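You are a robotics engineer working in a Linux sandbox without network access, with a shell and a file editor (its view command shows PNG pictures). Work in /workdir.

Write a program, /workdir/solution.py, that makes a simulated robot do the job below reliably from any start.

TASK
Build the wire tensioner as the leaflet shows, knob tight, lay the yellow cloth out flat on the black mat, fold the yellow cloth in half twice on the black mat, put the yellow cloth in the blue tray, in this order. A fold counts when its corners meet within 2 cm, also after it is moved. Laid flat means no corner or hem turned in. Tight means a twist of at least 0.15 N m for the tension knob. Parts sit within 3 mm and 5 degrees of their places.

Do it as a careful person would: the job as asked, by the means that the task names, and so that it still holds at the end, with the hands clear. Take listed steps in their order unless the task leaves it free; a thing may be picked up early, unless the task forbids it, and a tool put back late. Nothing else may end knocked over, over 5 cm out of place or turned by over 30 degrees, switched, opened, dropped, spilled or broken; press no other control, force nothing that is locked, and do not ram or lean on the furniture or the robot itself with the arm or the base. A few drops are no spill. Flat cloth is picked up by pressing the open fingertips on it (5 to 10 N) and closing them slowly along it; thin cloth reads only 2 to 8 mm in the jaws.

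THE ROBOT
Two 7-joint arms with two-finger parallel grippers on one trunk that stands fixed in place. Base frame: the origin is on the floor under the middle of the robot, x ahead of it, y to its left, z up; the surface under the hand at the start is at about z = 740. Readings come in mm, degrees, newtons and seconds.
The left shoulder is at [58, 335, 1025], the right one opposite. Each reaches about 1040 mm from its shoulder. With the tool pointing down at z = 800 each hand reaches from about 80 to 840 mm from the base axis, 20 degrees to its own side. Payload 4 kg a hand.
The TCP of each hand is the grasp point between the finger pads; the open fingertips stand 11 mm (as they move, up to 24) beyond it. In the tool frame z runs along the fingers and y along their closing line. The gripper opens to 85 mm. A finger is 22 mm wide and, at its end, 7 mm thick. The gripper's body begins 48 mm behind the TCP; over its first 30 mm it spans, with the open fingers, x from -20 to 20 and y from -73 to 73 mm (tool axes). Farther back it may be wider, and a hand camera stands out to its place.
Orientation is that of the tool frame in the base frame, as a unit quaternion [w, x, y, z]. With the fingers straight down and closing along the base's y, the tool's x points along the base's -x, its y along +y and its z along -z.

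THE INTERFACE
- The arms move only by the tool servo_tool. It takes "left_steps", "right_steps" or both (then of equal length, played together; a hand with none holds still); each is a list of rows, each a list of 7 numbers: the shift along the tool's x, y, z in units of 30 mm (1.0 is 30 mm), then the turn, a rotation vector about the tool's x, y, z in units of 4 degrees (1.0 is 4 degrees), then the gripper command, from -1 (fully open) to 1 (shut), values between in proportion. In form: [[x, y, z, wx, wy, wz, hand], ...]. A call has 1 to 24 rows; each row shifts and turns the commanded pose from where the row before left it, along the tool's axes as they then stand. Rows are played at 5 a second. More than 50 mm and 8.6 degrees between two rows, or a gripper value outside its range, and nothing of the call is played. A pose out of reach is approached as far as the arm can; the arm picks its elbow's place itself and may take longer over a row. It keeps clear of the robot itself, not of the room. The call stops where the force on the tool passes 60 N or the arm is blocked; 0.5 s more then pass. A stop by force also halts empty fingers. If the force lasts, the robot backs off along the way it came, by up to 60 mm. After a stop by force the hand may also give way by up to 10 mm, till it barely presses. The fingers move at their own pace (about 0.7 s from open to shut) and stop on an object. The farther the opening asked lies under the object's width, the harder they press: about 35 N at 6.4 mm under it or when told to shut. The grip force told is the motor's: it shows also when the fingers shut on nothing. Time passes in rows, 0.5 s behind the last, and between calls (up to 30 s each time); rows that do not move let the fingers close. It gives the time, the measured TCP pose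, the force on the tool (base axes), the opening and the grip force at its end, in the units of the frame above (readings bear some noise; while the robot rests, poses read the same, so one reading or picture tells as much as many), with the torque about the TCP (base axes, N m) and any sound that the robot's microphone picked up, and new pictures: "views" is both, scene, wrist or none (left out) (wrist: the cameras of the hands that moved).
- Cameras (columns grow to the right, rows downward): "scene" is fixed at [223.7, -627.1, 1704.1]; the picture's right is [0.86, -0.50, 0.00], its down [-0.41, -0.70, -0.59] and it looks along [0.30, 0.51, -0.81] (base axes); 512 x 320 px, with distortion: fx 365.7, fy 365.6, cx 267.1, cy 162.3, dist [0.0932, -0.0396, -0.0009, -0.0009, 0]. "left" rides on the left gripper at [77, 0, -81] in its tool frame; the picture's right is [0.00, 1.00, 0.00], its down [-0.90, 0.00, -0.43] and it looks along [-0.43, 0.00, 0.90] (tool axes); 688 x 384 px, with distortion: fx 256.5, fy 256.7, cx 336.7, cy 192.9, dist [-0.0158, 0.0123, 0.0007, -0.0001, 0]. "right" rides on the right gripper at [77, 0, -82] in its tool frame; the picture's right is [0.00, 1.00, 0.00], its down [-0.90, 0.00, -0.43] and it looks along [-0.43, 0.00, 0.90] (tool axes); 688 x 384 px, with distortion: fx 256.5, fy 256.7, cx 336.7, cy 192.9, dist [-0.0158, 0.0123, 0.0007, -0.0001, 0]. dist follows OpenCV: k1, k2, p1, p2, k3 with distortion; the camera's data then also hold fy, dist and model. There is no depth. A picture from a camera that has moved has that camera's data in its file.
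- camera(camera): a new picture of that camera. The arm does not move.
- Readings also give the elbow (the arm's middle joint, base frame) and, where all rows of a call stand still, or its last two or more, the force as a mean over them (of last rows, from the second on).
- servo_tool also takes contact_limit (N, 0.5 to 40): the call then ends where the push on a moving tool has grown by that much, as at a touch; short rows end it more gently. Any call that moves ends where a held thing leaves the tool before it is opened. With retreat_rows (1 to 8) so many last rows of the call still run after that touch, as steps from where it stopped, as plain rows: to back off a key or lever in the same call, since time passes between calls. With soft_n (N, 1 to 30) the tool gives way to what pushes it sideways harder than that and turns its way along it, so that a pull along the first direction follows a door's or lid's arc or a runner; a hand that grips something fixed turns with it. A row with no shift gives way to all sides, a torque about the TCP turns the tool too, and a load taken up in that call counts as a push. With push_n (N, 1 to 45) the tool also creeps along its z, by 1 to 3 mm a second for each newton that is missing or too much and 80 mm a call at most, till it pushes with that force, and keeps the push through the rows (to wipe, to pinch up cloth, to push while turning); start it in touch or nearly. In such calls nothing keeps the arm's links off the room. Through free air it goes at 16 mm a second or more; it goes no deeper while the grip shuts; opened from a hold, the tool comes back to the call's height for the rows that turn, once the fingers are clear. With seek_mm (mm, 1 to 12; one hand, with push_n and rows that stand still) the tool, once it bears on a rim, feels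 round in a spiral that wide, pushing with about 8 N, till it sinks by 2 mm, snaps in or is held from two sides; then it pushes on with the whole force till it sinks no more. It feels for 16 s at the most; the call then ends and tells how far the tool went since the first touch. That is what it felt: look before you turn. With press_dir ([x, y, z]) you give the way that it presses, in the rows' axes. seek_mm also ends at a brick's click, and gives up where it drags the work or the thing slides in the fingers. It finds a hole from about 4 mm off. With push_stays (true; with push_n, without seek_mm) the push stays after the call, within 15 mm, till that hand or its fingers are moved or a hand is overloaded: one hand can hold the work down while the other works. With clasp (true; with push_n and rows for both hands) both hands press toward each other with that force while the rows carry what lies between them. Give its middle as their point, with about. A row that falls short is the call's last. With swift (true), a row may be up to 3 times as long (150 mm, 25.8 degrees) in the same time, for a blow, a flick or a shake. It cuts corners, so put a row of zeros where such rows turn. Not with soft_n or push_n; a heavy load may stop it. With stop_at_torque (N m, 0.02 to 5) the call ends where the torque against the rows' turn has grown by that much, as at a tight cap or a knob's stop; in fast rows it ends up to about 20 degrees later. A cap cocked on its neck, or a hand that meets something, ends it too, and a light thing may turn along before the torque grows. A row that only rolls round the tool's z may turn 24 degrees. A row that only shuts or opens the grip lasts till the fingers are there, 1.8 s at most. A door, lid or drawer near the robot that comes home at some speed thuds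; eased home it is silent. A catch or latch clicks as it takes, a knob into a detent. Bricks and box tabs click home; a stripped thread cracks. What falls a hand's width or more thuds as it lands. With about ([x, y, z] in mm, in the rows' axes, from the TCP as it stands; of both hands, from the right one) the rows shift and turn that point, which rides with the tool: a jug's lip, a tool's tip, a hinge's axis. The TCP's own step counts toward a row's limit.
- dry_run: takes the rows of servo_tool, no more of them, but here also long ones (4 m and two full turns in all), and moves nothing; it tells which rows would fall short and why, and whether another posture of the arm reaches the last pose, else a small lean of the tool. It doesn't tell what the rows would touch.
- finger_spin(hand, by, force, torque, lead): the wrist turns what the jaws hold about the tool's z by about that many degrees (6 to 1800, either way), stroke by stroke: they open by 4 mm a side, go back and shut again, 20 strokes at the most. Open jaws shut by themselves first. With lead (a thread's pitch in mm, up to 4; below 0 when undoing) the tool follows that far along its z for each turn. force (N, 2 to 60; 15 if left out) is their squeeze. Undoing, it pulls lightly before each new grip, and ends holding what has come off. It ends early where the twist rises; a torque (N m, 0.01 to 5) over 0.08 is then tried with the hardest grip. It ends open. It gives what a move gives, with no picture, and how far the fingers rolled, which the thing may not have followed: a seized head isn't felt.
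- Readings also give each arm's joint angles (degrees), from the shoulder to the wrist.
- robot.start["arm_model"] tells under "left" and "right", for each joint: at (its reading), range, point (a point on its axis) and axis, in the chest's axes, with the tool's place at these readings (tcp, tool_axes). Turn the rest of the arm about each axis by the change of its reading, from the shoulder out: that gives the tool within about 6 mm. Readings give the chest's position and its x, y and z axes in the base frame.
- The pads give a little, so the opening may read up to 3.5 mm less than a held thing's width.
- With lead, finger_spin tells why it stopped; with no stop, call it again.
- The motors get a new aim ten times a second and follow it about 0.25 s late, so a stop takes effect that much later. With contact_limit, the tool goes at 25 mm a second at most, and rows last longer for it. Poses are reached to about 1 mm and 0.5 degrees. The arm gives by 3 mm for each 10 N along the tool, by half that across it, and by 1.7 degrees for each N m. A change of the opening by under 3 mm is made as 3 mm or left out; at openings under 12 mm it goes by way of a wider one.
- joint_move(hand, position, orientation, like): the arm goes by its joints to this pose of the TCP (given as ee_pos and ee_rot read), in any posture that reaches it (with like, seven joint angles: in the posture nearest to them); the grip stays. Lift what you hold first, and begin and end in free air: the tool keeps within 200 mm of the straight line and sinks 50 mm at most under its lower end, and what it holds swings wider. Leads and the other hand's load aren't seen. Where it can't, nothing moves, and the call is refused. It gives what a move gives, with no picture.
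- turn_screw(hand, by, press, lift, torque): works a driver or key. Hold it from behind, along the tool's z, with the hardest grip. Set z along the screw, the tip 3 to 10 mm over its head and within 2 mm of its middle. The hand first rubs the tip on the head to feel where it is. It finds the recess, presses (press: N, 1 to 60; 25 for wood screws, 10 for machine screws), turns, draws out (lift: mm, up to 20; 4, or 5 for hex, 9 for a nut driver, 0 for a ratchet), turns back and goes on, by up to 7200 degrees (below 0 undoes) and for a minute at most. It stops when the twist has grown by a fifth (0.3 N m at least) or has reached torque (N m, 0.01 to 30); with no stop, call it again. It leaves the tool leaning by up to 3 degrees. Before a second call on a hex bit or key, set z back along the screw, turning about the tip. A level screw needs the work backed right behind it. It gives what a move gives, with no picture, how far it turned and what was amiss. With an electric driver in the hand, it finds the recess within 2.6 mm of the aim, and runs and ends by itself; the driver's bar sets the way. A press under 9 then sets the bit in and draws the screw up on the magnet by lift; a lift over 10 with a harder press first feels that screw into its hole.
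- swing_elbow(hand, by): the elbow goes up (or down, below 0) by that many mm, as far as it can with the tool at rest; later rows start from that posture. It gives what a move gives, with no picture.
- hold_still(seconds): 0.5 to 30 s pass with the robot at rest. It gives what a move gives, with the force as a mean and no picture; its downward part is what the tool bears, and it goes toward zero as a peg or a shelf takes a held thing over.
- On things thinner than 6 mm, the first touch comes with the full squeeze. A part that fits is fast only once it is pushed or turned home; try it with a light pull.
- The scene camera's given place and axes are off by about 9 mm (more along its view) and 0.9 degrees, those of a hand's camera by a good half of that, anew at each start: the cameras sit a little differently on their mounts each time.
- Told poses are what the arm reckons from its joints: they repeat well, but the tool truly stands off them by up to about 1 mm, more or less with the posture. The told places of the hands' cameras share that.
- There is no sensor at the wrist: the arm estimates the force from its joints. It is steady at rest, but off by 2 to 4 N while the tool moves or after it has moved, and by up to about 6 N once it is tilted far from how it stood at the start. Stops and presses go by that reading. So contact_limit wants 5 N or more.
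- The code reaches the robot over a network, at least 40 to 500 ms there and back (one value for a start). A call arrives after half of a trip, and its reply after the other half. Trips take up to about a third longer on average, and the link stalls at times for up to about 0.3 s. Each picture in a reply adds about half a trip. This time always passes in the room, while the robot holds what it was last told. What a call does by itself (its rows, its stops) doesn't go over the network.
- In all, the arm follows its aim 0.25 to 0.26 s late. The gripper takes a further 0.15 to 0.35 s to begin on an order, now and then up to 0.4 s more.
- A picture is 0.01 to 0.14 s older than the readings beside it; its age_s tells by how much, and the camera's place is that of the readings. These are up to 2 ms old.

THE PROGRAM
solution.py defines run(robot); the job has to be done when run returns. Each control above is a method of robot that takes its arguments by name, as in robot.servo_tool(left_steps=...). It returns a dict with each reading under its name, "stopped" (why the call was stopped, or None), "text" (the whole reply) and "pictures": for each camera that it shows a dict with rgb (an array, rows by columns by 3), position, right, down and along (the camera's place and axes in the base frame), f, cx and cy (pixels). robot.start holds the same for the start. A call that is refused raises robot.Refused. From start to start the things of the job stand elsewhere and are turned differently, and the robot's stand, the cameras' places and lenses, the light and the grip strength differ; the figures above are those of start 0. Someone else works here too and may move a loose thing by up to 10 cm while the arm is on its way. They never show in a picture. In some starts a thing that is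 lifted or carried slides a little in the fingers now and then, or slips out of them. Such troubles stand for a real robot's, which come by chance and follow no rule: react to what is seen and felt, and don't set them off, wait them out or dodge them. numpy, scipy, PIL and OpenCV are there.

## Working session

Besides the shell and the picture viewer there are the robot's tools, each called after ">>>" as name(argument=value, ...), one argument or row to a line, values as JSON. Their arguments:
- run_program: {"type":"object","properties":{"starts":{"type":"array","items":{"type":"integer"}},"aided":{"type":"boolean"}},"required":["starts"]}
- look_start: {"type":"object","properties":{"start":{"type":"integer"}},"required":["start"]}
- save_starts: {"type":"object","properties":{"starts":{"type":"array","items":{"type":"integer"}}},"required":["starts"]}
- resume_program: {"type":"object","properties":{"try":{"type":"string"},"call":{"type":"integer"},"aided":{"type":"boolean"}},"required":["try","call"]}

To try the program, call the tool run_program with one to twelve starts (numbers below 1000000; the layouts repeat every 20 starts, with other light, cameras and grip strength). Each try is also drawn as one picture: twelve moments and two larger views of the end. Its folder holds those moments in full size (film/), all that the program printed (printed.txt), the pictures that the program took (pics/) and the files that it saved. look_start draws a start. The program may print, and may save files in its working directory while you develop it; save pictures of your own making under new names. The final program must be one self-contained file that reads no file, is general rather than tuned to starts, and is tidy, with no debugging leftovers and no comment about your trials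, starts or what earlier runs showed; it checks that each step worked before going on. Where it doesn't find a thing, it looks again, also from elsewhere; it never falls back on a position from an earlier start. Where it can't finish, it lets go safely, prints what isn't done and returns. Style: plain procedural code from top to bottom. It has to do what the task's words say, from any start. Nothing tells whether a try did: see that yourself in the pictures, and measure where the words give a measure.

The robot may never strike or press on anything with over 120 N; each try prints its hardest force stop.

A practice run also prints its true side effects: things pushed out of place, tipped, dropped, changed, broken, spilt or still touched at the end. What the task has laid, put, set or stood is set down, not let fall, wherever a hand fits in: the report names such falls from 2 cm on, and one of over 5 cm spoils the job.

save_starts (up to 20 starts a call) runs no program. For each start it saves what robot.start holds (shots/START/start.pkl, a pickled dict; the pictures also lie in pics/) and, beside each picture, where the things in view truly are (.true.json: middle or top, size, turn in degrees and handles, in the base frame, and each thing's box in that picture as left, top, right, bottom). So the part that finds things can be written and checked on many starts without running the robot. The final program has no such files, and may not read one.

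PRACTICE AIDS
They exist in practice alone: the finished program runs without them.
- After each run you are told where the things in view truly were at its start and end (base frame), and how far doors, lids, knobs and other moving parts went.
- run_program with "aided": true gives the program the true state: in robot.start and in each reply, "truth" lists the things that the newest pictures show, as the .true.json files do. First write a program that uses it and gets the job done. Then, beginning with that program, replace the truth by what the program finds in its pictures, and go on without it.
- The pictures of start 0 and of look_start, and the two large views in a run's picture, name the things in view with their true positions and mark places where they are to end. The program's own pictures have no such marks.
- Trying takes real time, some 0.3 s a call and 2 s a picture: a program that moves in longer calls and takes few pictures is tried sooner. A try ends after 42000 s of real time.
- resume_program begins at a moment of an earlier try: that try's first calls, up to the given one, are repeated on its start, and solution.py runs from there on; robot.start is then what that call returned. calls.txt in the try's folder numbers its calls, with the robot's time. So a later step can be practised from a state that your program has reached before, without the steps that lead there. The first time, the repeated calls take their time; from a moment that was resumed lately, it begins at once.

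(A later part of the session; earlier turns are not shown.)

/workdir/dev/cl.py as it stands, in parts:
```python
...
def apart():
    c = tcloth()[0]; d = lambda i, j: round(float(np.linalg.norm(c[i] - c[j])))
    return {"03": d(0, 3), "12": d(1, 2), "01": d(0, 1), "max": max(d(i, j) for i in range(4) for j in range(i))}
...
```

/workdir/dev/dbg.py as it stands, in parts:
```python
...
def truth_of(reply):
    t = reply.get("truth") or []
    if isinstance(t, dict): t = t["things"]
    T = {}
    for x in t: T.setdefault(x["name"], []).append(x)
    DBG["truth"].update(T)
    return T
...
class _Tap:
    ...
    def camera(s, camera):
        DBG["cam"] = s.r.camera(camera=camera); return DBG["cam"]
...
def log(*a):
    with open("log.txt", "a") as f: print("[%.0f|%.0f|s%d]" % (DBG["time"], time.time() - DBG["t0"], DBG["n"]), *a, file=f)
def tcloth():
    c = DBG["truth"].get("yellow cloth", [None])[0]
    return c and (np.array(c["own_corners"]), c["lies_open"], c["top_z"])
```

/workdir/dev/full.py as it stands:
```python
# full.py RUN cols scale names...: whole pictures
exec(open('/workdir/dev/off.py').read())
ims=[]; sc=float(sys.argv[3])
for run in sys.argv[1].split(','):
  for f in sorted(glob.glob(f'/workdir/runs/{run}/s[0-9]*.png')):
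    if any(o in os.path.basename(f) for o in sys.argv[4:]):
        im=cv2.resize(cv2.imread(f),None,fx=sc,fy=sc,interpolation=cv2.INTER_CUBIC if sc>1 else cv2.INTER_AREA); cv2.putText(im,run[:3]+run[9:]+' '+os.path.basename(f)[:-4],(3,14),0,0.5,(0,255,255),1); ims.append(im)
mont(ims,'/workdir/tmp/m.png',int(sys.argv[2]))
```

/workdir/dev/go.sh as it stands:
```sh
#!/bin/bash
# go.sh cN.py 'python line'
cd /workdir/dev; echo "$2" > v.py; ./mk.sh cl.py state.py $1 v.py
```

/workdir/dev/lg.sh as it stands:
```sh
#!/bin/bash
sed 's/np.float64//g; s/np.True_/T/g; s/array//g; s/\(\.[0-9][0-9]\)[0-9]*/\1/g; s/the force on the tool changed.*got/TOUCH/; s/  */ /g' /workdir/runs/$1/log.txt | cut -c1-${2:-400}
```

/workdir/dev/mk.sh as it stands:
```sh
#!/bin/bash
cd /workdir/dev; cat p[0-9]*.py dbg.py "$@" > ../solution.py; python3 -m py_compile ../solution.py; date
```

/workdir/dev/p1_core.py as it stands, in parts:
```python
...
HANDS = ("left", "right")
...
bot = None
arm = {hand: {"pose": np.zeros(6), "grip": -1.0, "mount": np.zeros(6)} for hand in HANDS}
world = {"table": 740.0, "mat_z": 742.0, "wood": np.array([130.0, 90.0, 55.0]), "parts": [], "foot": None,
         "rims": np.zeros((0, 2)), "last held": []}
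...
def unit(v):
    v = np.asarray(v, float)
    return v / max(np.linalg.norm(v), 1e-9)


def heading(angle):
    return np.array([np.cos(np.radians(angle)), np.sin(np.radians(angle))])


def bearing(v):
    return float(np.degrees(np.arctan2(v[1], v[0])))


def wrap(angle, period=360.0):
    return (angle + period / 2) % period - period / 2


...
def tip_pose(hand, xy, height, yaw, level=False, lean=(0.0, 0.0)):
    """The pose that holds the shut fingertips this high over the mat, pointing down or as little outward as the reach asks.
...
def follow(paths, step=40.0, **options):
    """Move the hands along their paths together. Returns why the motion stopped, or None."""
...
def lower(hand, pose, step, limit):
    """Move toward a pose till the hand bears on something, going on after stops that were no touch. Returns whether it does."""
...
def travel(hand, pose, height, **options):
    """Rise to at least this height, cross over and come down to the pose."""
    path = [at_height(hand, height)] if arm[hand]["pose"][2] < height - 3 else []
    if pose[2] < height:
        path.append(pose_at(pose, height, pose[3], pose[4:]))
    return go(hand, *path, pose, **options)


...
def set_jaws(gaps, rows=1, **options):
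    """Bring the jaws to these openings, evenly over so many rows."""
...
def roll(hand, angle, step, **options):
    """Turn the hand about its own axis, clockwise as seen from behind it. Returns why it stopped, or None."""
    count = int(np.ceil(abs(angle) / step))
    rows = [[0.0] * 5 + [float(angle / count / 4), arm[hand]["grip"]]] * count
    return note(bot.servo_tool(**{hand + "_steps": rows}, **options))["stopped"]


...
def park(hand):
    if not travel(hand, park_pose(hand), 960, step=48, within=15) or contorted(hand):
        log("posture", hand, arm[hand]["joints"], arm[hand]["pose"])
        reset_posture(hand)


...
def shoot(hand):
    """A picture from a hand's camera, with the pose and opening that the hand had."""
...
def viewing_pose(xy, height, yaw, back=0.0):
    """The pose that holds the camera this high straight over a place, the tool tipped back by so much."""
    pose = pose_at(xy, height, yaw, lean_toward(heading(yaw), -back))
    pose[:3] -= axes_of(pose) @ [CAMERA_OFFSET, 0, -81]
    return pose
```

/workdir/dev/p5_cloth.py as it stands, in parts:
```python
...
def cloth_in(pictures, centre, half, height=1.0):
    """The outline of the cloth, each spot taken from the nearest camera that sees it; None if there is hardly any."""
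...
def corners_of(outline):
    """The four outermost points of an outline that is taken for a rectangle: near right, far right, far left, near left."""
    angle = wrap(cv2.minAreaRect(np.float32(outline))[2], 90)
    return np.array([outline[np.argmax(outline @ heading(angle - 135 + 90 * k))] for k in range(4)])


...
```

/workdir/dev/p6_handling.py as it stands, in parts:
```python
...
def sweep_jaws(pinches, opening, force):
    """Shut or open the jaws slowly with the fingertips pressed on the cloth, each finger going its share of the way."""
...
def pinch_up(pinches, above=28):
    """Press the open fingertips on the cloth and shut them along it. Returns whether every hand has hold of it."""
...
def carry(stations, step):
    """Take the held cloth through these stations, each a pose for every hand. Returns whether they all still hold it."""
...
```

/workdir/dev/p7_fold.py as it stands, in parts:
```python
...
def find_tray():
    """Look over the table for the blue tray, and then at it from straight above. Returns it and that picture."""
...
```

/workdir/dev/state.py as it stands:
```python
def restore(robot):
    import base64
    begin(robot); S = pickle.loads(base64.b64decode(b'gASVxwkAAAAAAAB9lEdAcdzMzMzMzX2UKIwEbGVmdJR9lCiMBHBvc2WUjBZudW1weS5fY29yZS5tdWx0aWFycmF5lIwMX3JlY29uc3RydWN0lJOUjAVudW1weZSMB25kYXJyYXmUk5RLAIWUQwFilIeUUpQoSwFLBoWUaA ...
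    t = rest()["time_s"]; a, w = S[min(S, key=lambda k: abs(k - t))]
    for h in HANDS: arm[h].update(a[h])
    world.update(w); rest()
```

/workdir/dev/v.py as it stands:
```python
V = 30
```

>>> resume_program(
  try="048_start62",
  call=129,
  aided=true,
)

```text
start 62: the program ran to its end; ended at 339 s after 37 calls; force stops 0; side effects: none; picture: runs/058_start62/film.png
truly, at the start (base frame, mm): tensioner foot middle [730.0, -352.0, 791.0], turned -84.0 degrees; pressure disc middle [565.0, -306.0, 744.0], turned -170.0 degrees; felt pad middle [549.0, -450.0, 745.0], turned -151.0 degrees; felt pad middle [720.0, -216.0, 745.0], turned -149.0 degrees; pressure disc middle [447.0, -293.0, 744.0], turned -89.0 degrees; buffer sleeve middle [615.0, -361.0, 751.0], turned -172.0 degrees; thrust collar middle [632.0, -200.0, 744.0], turned -26.0 degrees; tension knob middle [371.0, -294.0, 748.0], turned -21.0 degrees; yellow cloth middle [722.0, 377.0, 760.0], its own corners [[750.0, 453.0, 781.0], [636.0, 443.0, 745.0], [669.0, 293.0, 776.0], [785.0, 308.0, 745.0]], 25% lying open; black mat top [545.0, 50.0, 742.0], turned -90.0 degrees; tray top [473.0, 447.0, 744.0], turned -84.0 degrees; blue tray middle [473.0, 447.0, 752.0], turned -84.0 degrees
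truly, at the end (base frame, mm): tensioner foot middle [730.0, -352.0, 791.0], turned -84.0 degrees; pressure disc middle [565.0, -306.0, 744.0], turned -170.0 degrees; felt pad middle [549.0, -450.0, 745.0], turned -151.0 degrees; felt pad middle [720.0, -216.0, 745.0], turned -149.0 degrees; pressure disc middle [447.0, -293.0, 744.0], turned -89.0 degrees; buffer sleeve middle [615.0, -361.0, 751.0], turned -172.0 degrees; thrust collar middle [632.0, -200.0, 744.0], turned -26.0 degrees; tension knob middle [371.0, -294.0, 748.0], turned -21.0 degrees; yellow cloth middle [465.0, 440.0, 755.0], its own corners [[561.0, 396.0, 745.0], [509.0, 394.0, 745.0], [556.0, 409.0, 751.0], [556.0, 397.0, 747.0]], 24% lying open; black mat top [545.0, 50.0, 742.0], turned -90.0 degrees; tray top [473.0, 447.0, 744.0], turned -84.0 degrees; blue tray middle [473.0, 447.0, 752.0], turned -84.0 degrees; white tub middle [720.0, 377.0, 760.0], turned -79.0 degrees
```

```bash
cd /workdir/dev && ./lg.sh 058_start62; python3 full.py 058_start62 3 0.7 pinch lift lay open
```

```text
[288|1|s0] V 30
[288|3|s2] start [591, -96, 743] [[5, -8, 1], [1, 3, 3], [3, 8, 9]] max 18 open 0.28 top 765.0 gap 85.2
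[293|5|s3] tray {'middle': ([473.3, 446.1]), 'sides': ([242.5, 222.2]), 'yaw': 5.61}
[308|27|s3] pinched [('left', 5.3, ([438., 15., 767., 143., -0., -1.]))]
[308|28|s4] pinch [583, -95, 743] [[3, -9, 1], [0, 3, 3], [2, 10, 6]] max 20 open 0.22 top 791.0 gap 5.3
[310|33|s5] lift50 [575, -95, 743] [[3, -9, 1], [-1, 2, 3], [2, 10, 5]] max 19 open 0.19 top 835.0 gap 5.3
[312|41|s6] lift150 [524, -80, 746] [[28, 10, 11], [35, 10, 27], [46, 10, 38]] max 60 open 0.12 top 941.0 gap 5.3
[314|50|s7] lift235 [569, -120, 830] [[32, 12, 11], [43, 7, 28], [54, 8, 40]] max 68 open 0.12 top 1026.0 gap 5.3
[324|83|s9] lay240 [534, 339, 824] [[75, 2, 19], [77, -4, 33], [87, -7, 46]] max 99 open 0.12 top 1029.0 gap 5.3
[326|89|s10] lay180 [524, 358, 766] [[72, -3, 20], [73, -9, 33], [83, -12, 47]] max 96 open 0.12 top 971.0 gap 5.3
[329|98|s11] lay95 [514, 389, 745] [[52, -7, 0], [47, -11, 0], [56, -32, 10]] max 65 open 0.14 top 886.0 gap 5.3
[331|106|s12] lay35 [512, 390, 745] [[50, 3, 0], [31, -5, 0], [51, -10, 4]] max 52 open 0.19 top 826.0 gap 5.3
[332|112|s13] lay4 [509, 397, 745] [[51, -2, 0], [46, 1, 2], [48, 14, 2]] max 51 open 0.19 top 797.0 gap 5.3
[335|123|s13] open [510, 395, 745] [[51, -1, 0], [47, 1, 2], [47, 14, 5]] max 51 open 0.22 top 795.0 gap 45.1
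[339|128|s14] tray {'middle': ([473.7, 446. ]), 'sides': ([241.8, 222. ]), 'yaw': 5.57}
[339|128|s14] end [509, 394, 745] [[52, 2, 0], [47, 3, 2], [47, 15, 6]] max 52 open 0.24 top 786.0 gap 85.2
```

View /workdir/tmp/m.png

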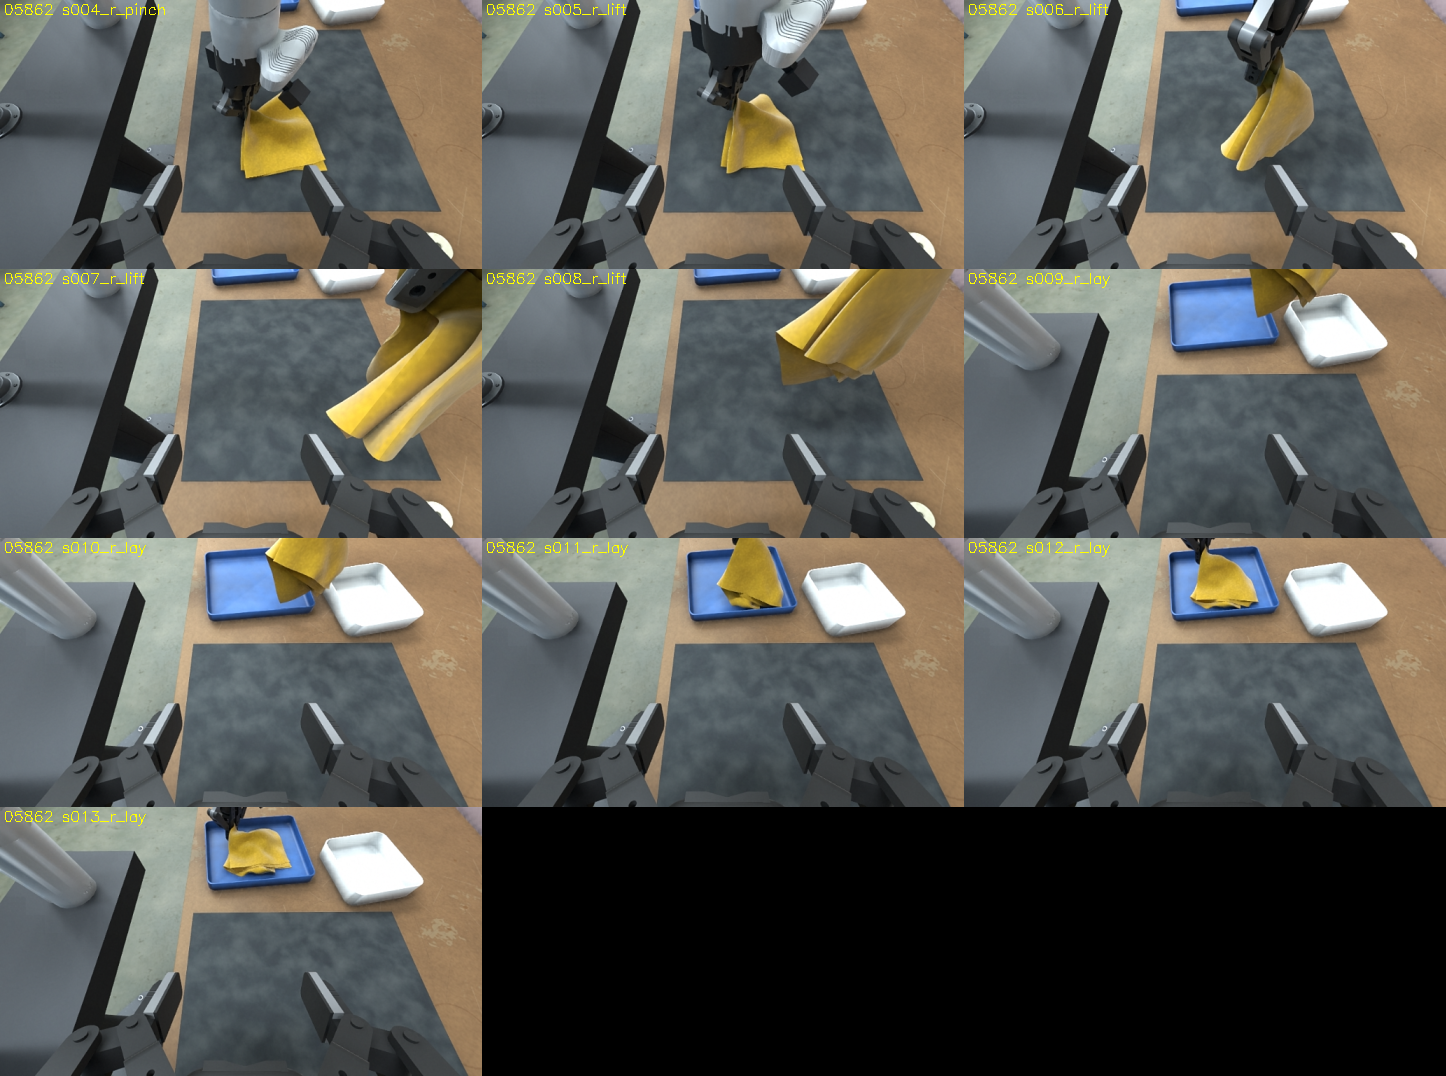

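```bash
cd /workdir/dev && ./lg.sh 055_start62; ls /workdir/runs/055_start62/*.png | xargs -n1 basename | tr '\n' ' '; cat zs.py; python3 full.py 055_start62 2 1.0 s004 s006 s012 s013 s014
```

```text
[288|1|s0] V hang
[288|3|s2] start [591, -96, 743] [[5, -8, 1], [1, 3, 3], [3, 8, 9]] max 18 open 0.28 top 765.0 gap 85.2
[294|6|s3] tray {'middle': ([473.7, 446. ]), 'sides': ([242.3, 222.1]), 'yaw': 5.52}
[311|35|s3] pinched [('left', 6.0, ([573., -87., 766., 143., -0., -0.]))]
[315|48|s4] lift50 [563, -81, 778] [[9, -8, 14], [6, -2, 21], [-7, 8, 23]] max 25 open 0.23 top 824.0 gap 5.3
[318|55|s5] lift150 [522, -49, 885] [[9, -8, 16], [5, -2, 22], [-7, 7, 24]] max 26 open 0.14 top 932.0 gap 5.3
[320|61|s6] lift235 [473, -14, 970] [[9, -8, 15], [6, -2, 21], [-7, 8, 24]] max 26 open 0.14 top 1016.0 gap 5.3
[331|96|s8] lay240 [421, 374, 974] [[7, 7, 13], [0, 1, 17], [-10, -11, 21]] max 26 open 0.12 top 1018.0 gap 3.6
[332|102|s9] lay180 [435, 398, 918] [[7, 6, 13], [-1, 0, 17], [-11, -11, 21]] max 26 open 0.13 top 962.0 gap 3.6
[335|111|s10] lay95 [485, 460, 833] [[7, 7, 13], [0, 1, 17], [-10, -11, 21]] max 26 open 0.17 top 877.0 gap 3.6
[337|118|s11] lay35 [517, 498, 773] [[7, 7, 13], [0, 1, 17], [-10, -11, 21]] max 26 open 0.22 top 817.0 gap 3.6
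[338|124|s12] lay4 [530, 516, 747] [[7, 5, 10], [0, -1, 14], [-10, -12, 18]] max 25 open 0.23 top 789.0 gap 3.6
[342|136|s12] open [540, 506, 753] [[13, 0, 8], [-1, 5, 8], [-17, 3, 12]] max 30 open 0.24 top 788.0 gap 45.6
[348|142|s13] tray {'middle': ([473.6, 446. ]), 'sides': ([242. , 222.1]), 'yaw': 5.61}
[348|142|s13] end [556, 508, 745] [[-1, 0, 11], [-17, 13, 15], [-17, 6, 22]] max 28 open 0.25 top 781.0 gap 85.2
film.png s001_l_run.png s002_r_run.png s003_l_find_tray.png s004_r_lift.png s005_r_lift.png s006_r_lift.png s007_r_lift.png s008_r_lay.png s009_r_lay.png s010_r_lay.png s011_r_lay.png s012_r_lay.png s013_l_find_tray.png # zs.py RUN[,RUN] cols half zoom names...: pictures cropped round the true corners
exec(open('/workdir/dev/off.py').read())
ims=[]; H=int(sys.argv[3]); Z=float(sys.argv[4])
for run in sys.argv[1].split(','):
  for f in sorted(glob.glob(f'/workdir/runs/{run}*/s[0-9]*.png')):
    if any(o in os.path.basename(f) for o in sys.argv[5:]):
        p=load(f,True)
        if 'yellow cloth' not in p['truth']: continue
        c=np.array(p['truth']['yellow cloth'][0]['own_corners']); q=project(p,c); m=np.median(q,0).astype(int)
        im=bgr(cv2.resize(cv2.getRectSubPix(p['rgb'],(2*H,2*H),tuple(map(float,np.clip(m,0,(687,383))))),None,fx=Z,fy=Z,interpolation=cv2.INTER_CUBIC))
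        for k in q: cv2.circle(im,tuple(int(v) for v in (k-np.clip(m,0,(687,383))+H)*Z),2,(255,0,255),-1)
        cv2.putText(im,f.split('runs/')[1].replace('_start',' ')[:-4],(3,14),0,0.45,(0,255,255),1); ims.append(im)
mont(ims,'/workdir/tmp/m.png',int(sys.argv[2]))
```

View /workdir/tmp/m.png

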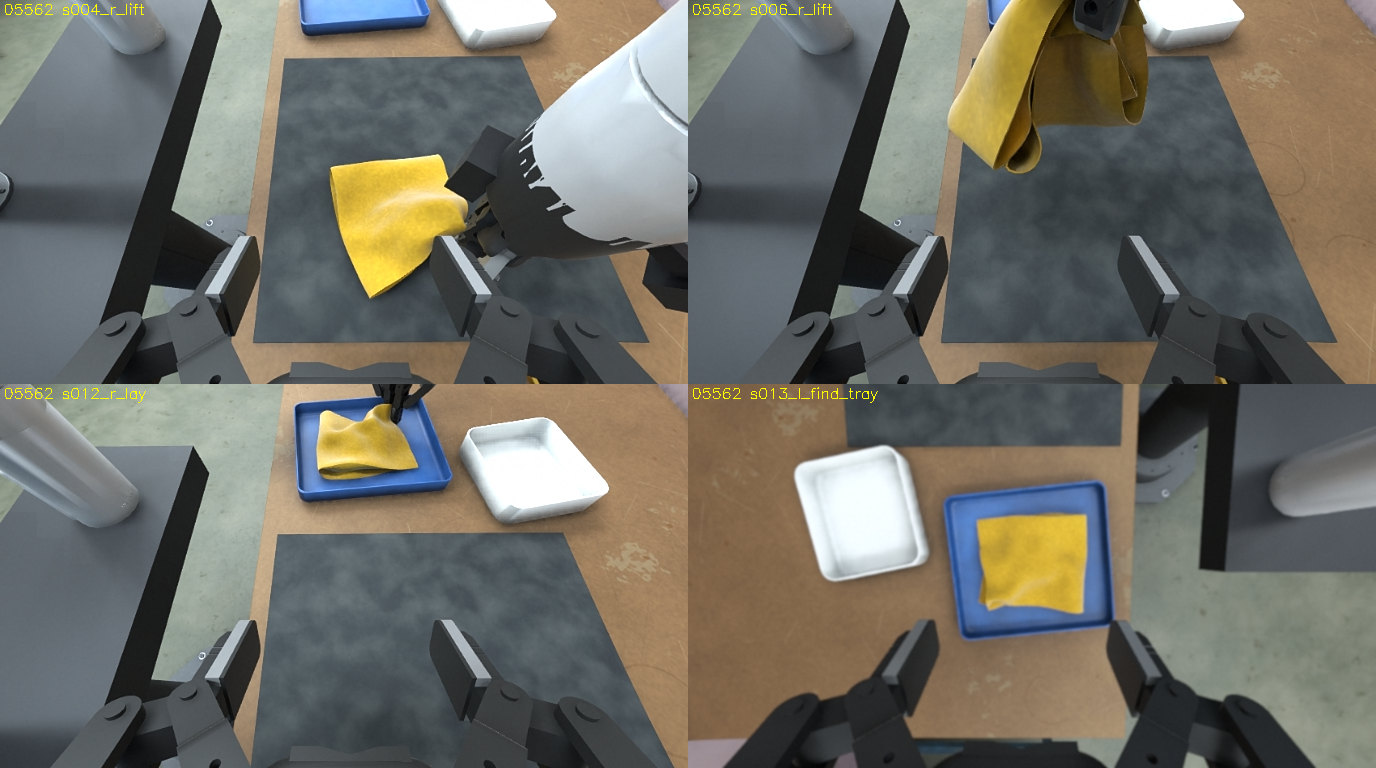

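```bash
cd /workdir/dev && cat > c29.py <<'EOF'
def layers(tag, cam="right"):
    if cam: truth_of(bot.camera(camera=cam))
    c = tcloth()[0][ORDER]
    log(tag, c[0].round().astype(int).tolist(), (c[1:] - c[0]).round().astype(int).tolist(), "max", apart()["max"], "open", tcloth()[1], "top", tcloth()[2], "gap", arm["left"]["gap"])
def take_stack(c, depth=30):
    inward = unit(c[2] - c[0]); line = bearing(inward) + 90
    pinch = {"at": c[0] + depth * inward, "line": line, "gap": 82, "share": 0.5, "yaw": 140 + wrap(bearing(inward) - 140, 180)}
    pinch_up({"left": pinch}); return pinch, inward
def side_look(spot, way, tag):
    arm["left"]["grip"] = -1.0
    travel("left", viewing_pose(spot + 80 * way, world["table"] + 190, bearing(way), 45), 860, step=48, within=15); shoot("left", tag); layers(tag, None)
def run(robot):
    global ORDER
    restore(robot); ORDER = [1, 0, 3, 2]; log("V", V)
    outline = cloth_in([shoot(h) for h in HANDS], world["mat"]["middle"], 330); layers("start")
    park("right"); tray, _ = find_tray()
    pinch, inward = take_stack(np.roll(corners_of(outline), -1, 0), V[0]); spot, yaw = pinch["at"], pinch["yaw"]
    way = heading(45 + tray["yaw"]); end = tray["middle"] + 70 * way; last = yaw + wrap(bearing(-way) - bearing(inward))
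    carry([{"left": tip_pose("left", spot + on * inward, h, yaw)} for on, h in ((15, 50), (70, 150), (130, 235))], 15); layers("lift", "left")
    carry([{"left": tip_pose("left", end - back * way, h, last)} for back, h in ((170, 240), (150, 180), (70, 95), (20, 35), (0, 4))], 20); layers("laid", "left")
    set_jaws({"left": 80}, 10); layers("open", "left")
    side_look(end, way, "opened")
    for back, spread_gap in V[1]:
        arm["left"]["grip"] = 1.0
        travel("left", tip_pose("left", end - back * way, 50, last), 840, step=48)
        lower("left", tip_pose("left", end - back * way, 2, last), 5, 6); log("pressed at", arm["left"]["pose"])
        if spread_gap > 0: sweep_jaws({"left": dict(pinch, gap=spread_gap - 6)}, True, 3)
        elif spread_gap < 0: follow({"left": [arm["left"]["pose"]] * 2 + [arm["left"]["pose"] + np.pad(-spread_gap * way, (0, 4))]}, 4, push_n=3)
        layers("down", "left")
        side_look(end, way, "ironed")
    find_tray(); layers("end", None)
EOF
./go.sh c29.py 'V = (30, ((5, 0), (5, 30), (40, -55)))'
```

```text
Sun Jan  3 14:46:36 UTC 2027
```

>>> resume_program(
  try="048_start62",
  call=129,
  aided=true,
)

```text
start 62: the program ran to its end; ended at 411 s after 59 calls; force stops 0; side effects: none; picture: runs/059_start62/film.png
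truly, at the start (base frame, mm): tensioner foot middle [730.0, -352.0, 791.0], turned -84.0 degrees; pressure disc middle [565.0, -306.0, 744.0], turned -170.0 degrees; felt pad middle [549.0, -450.0, 745.0], turned -151.0 degrees; felt pad middle [720.0, -216.0, 745.0], turned -149.0 degrees; pressure disc middle [447.0, -293.0, 744.0], turned -89.0 degrees; buffer sleeve middle [615.0, -361.0, 751.0], turned -172.0 degrees; thrust collar middle [632.0, -200.0, 744.0], turned -26.0 degrees; tension knob middle [371.0, -294.0, 748.0], turned -21.0 degrees; yellow cloth middle [722.0, 377.0, 760.0], its own corners [[750.0, 453.0, 781.0], [636.0, 443.0, 745.0], [669.0, 293.0, 776.0], [785.0, 308.0, 745.0]], 25% lying open; black mat top [545.0, 50.0, 742.0], turned -90.0 degrees; tray top [473.0, 447.0, 744.0], turned -84.0 degrees; blue tray middle [473.0, 447.0, 752.0], turned -84.0 degrees
truly, at the end (base frame, mm): tensioner foot middle [730.0, -352.0, 791.0], turned -84.0 degrees; pressure disc middle [565.0, -306.0, 744.0], turned -170.0 degrees; felt pad middle [549.0, -450.0, 745.0], turned -151.0 degrees; felt pad middle [720.0, -216.0, 745.0], turned -149.0 degrees; pressure disc middle [447.0, -293.0, 744.0], turned -89.0 degrees; buffer sleeve middle [615.0, -361.0, 751.0], turned -172.0 degrees; thrust collar middle [632.0, -200.0, 744.0], turned -26.0 degrees; tension knob middle [371.0, -294.0, 748.0], turned -21.0 degrees; yellow cloth middle [488.0, 473.0, 756.0], its own corners [[522.0, 561.0, 752.0], [513.0, 550.0, 745.0], [535.0, 563.0, 752.0], [528.0, 562.0, 753.0]], 25% lying open; black mat top [545.0, 50.0, 742.0], turned -90.0 degrees; tray top [471.0, 449.0, 744.0], turned -83.0 degrees; blue tray middle [471.0, 449.0, 752.0], turned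 -83.0 degrees; white tub middle [720.0, 377.0, 760.0], turned -79.0 degrees
```

```bash
cd /workdir/dev && ./lg.sh 059_start62; python3 zs.py 059 2 110 3 opened ironed
```

```text
[288|1|s0] V (30, ((5, 0), (5, 30), (40, -55)))
[288|3|s2] start [591, -96, 743] [[5, -8, 1], [1, 3, 3], [3, 8, 9]] max 18 open 0.28 top 765.0 gap 85.2
[294|6|s3] tray {'middle': ([473.6, 445.9]), 'sides': ([242.4, 222.1]), 'yaw': 5.57}
[310|38|s3] pinched [('left', 6.7, ([573., -86., 766., 143., -0., -0.]))]
[315|52|s3] lift [472, -11, 965] [[8, -8, 13], [0, 0, 14], [-6, 5, 26]] max 27 open 0.14 top 1011.0 gap 4.1
[323|76|s3] laid [524, 509, 745] [[6, 6, 7], [-4, -4, 8], [-9, -9, 21]] max 25 open 0.23 top 787.0 gap 4.1
[328|88|s3] open [517, 507, 745] [[8, 12, 4], [-6, 10, 10], [-12, 5, 17]] max 25 open 0.24 top 786.0 gap 79.9
[337|94|s4] opened [517, 507, 745] [[8, 12, 4], [-6, 10, 10], [-12, 5, 17]] max 25 open 0.24 top 786.0 gap 84.7
[347|105|s4] pressed at [516.3 495.5 772.3 230.6 0.3 -0. ]
[347|106|s4] down [503, 513, 745] [[14, 11, 0], [7, 11, 1], [7, 10, 10]] max 18 open 0.25 top 776.0 gap 0.0
[356|114|s5] ironed [502, 514, 745] [[12, 13, 0], [8, 10, 3], [5, 8, 10]] max 18 open 0.25 top 777.0 gap 85.2
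[365|123|s5] pressed at [515.1 496.7 771.7 230.4 -0.2 0.2]
[374|159|s5] down [486, 524, 745] [[11, 14, 1], [9, 11, 2], [10, 10, 6]] max 18 open 0.24 top 776.0 gap 30.0
[384|166|s6] ironed [482, 524, 745] [[11, 16, 0], [11, 11, 2], [12, 8, 7]] max 19 open 0.24 top 777.0 gap 84.7
[393|176|s6] pressed at [493.7 469.9 772.7 230.6 -0.3 0. ]
[397|190|s6] down [514, 550, 745] [[7, 11, 7], [14, 12, 8], [22, 13, 6]] max 26 open 0.24 top 786.0 gap 0.0
[408|199|s7] ironed [513, 550, 745] [[9, 11, 7], [15, 12, 8], [22, 13, 7]] max 26 open 0.25 top 774.0 gap 85.2
[411|201|s8] tray {'middle': ([471.2, 447.6]), 'sides': ([241.8, 221.8]), 'yaw': 6.58}
[411|201|s8] end [513, 550, 745] [[9, 11, 7], [15, 12, 8], [22, 13, 7]] max 26 open 0.25 top 774.0 gap 85.2
```

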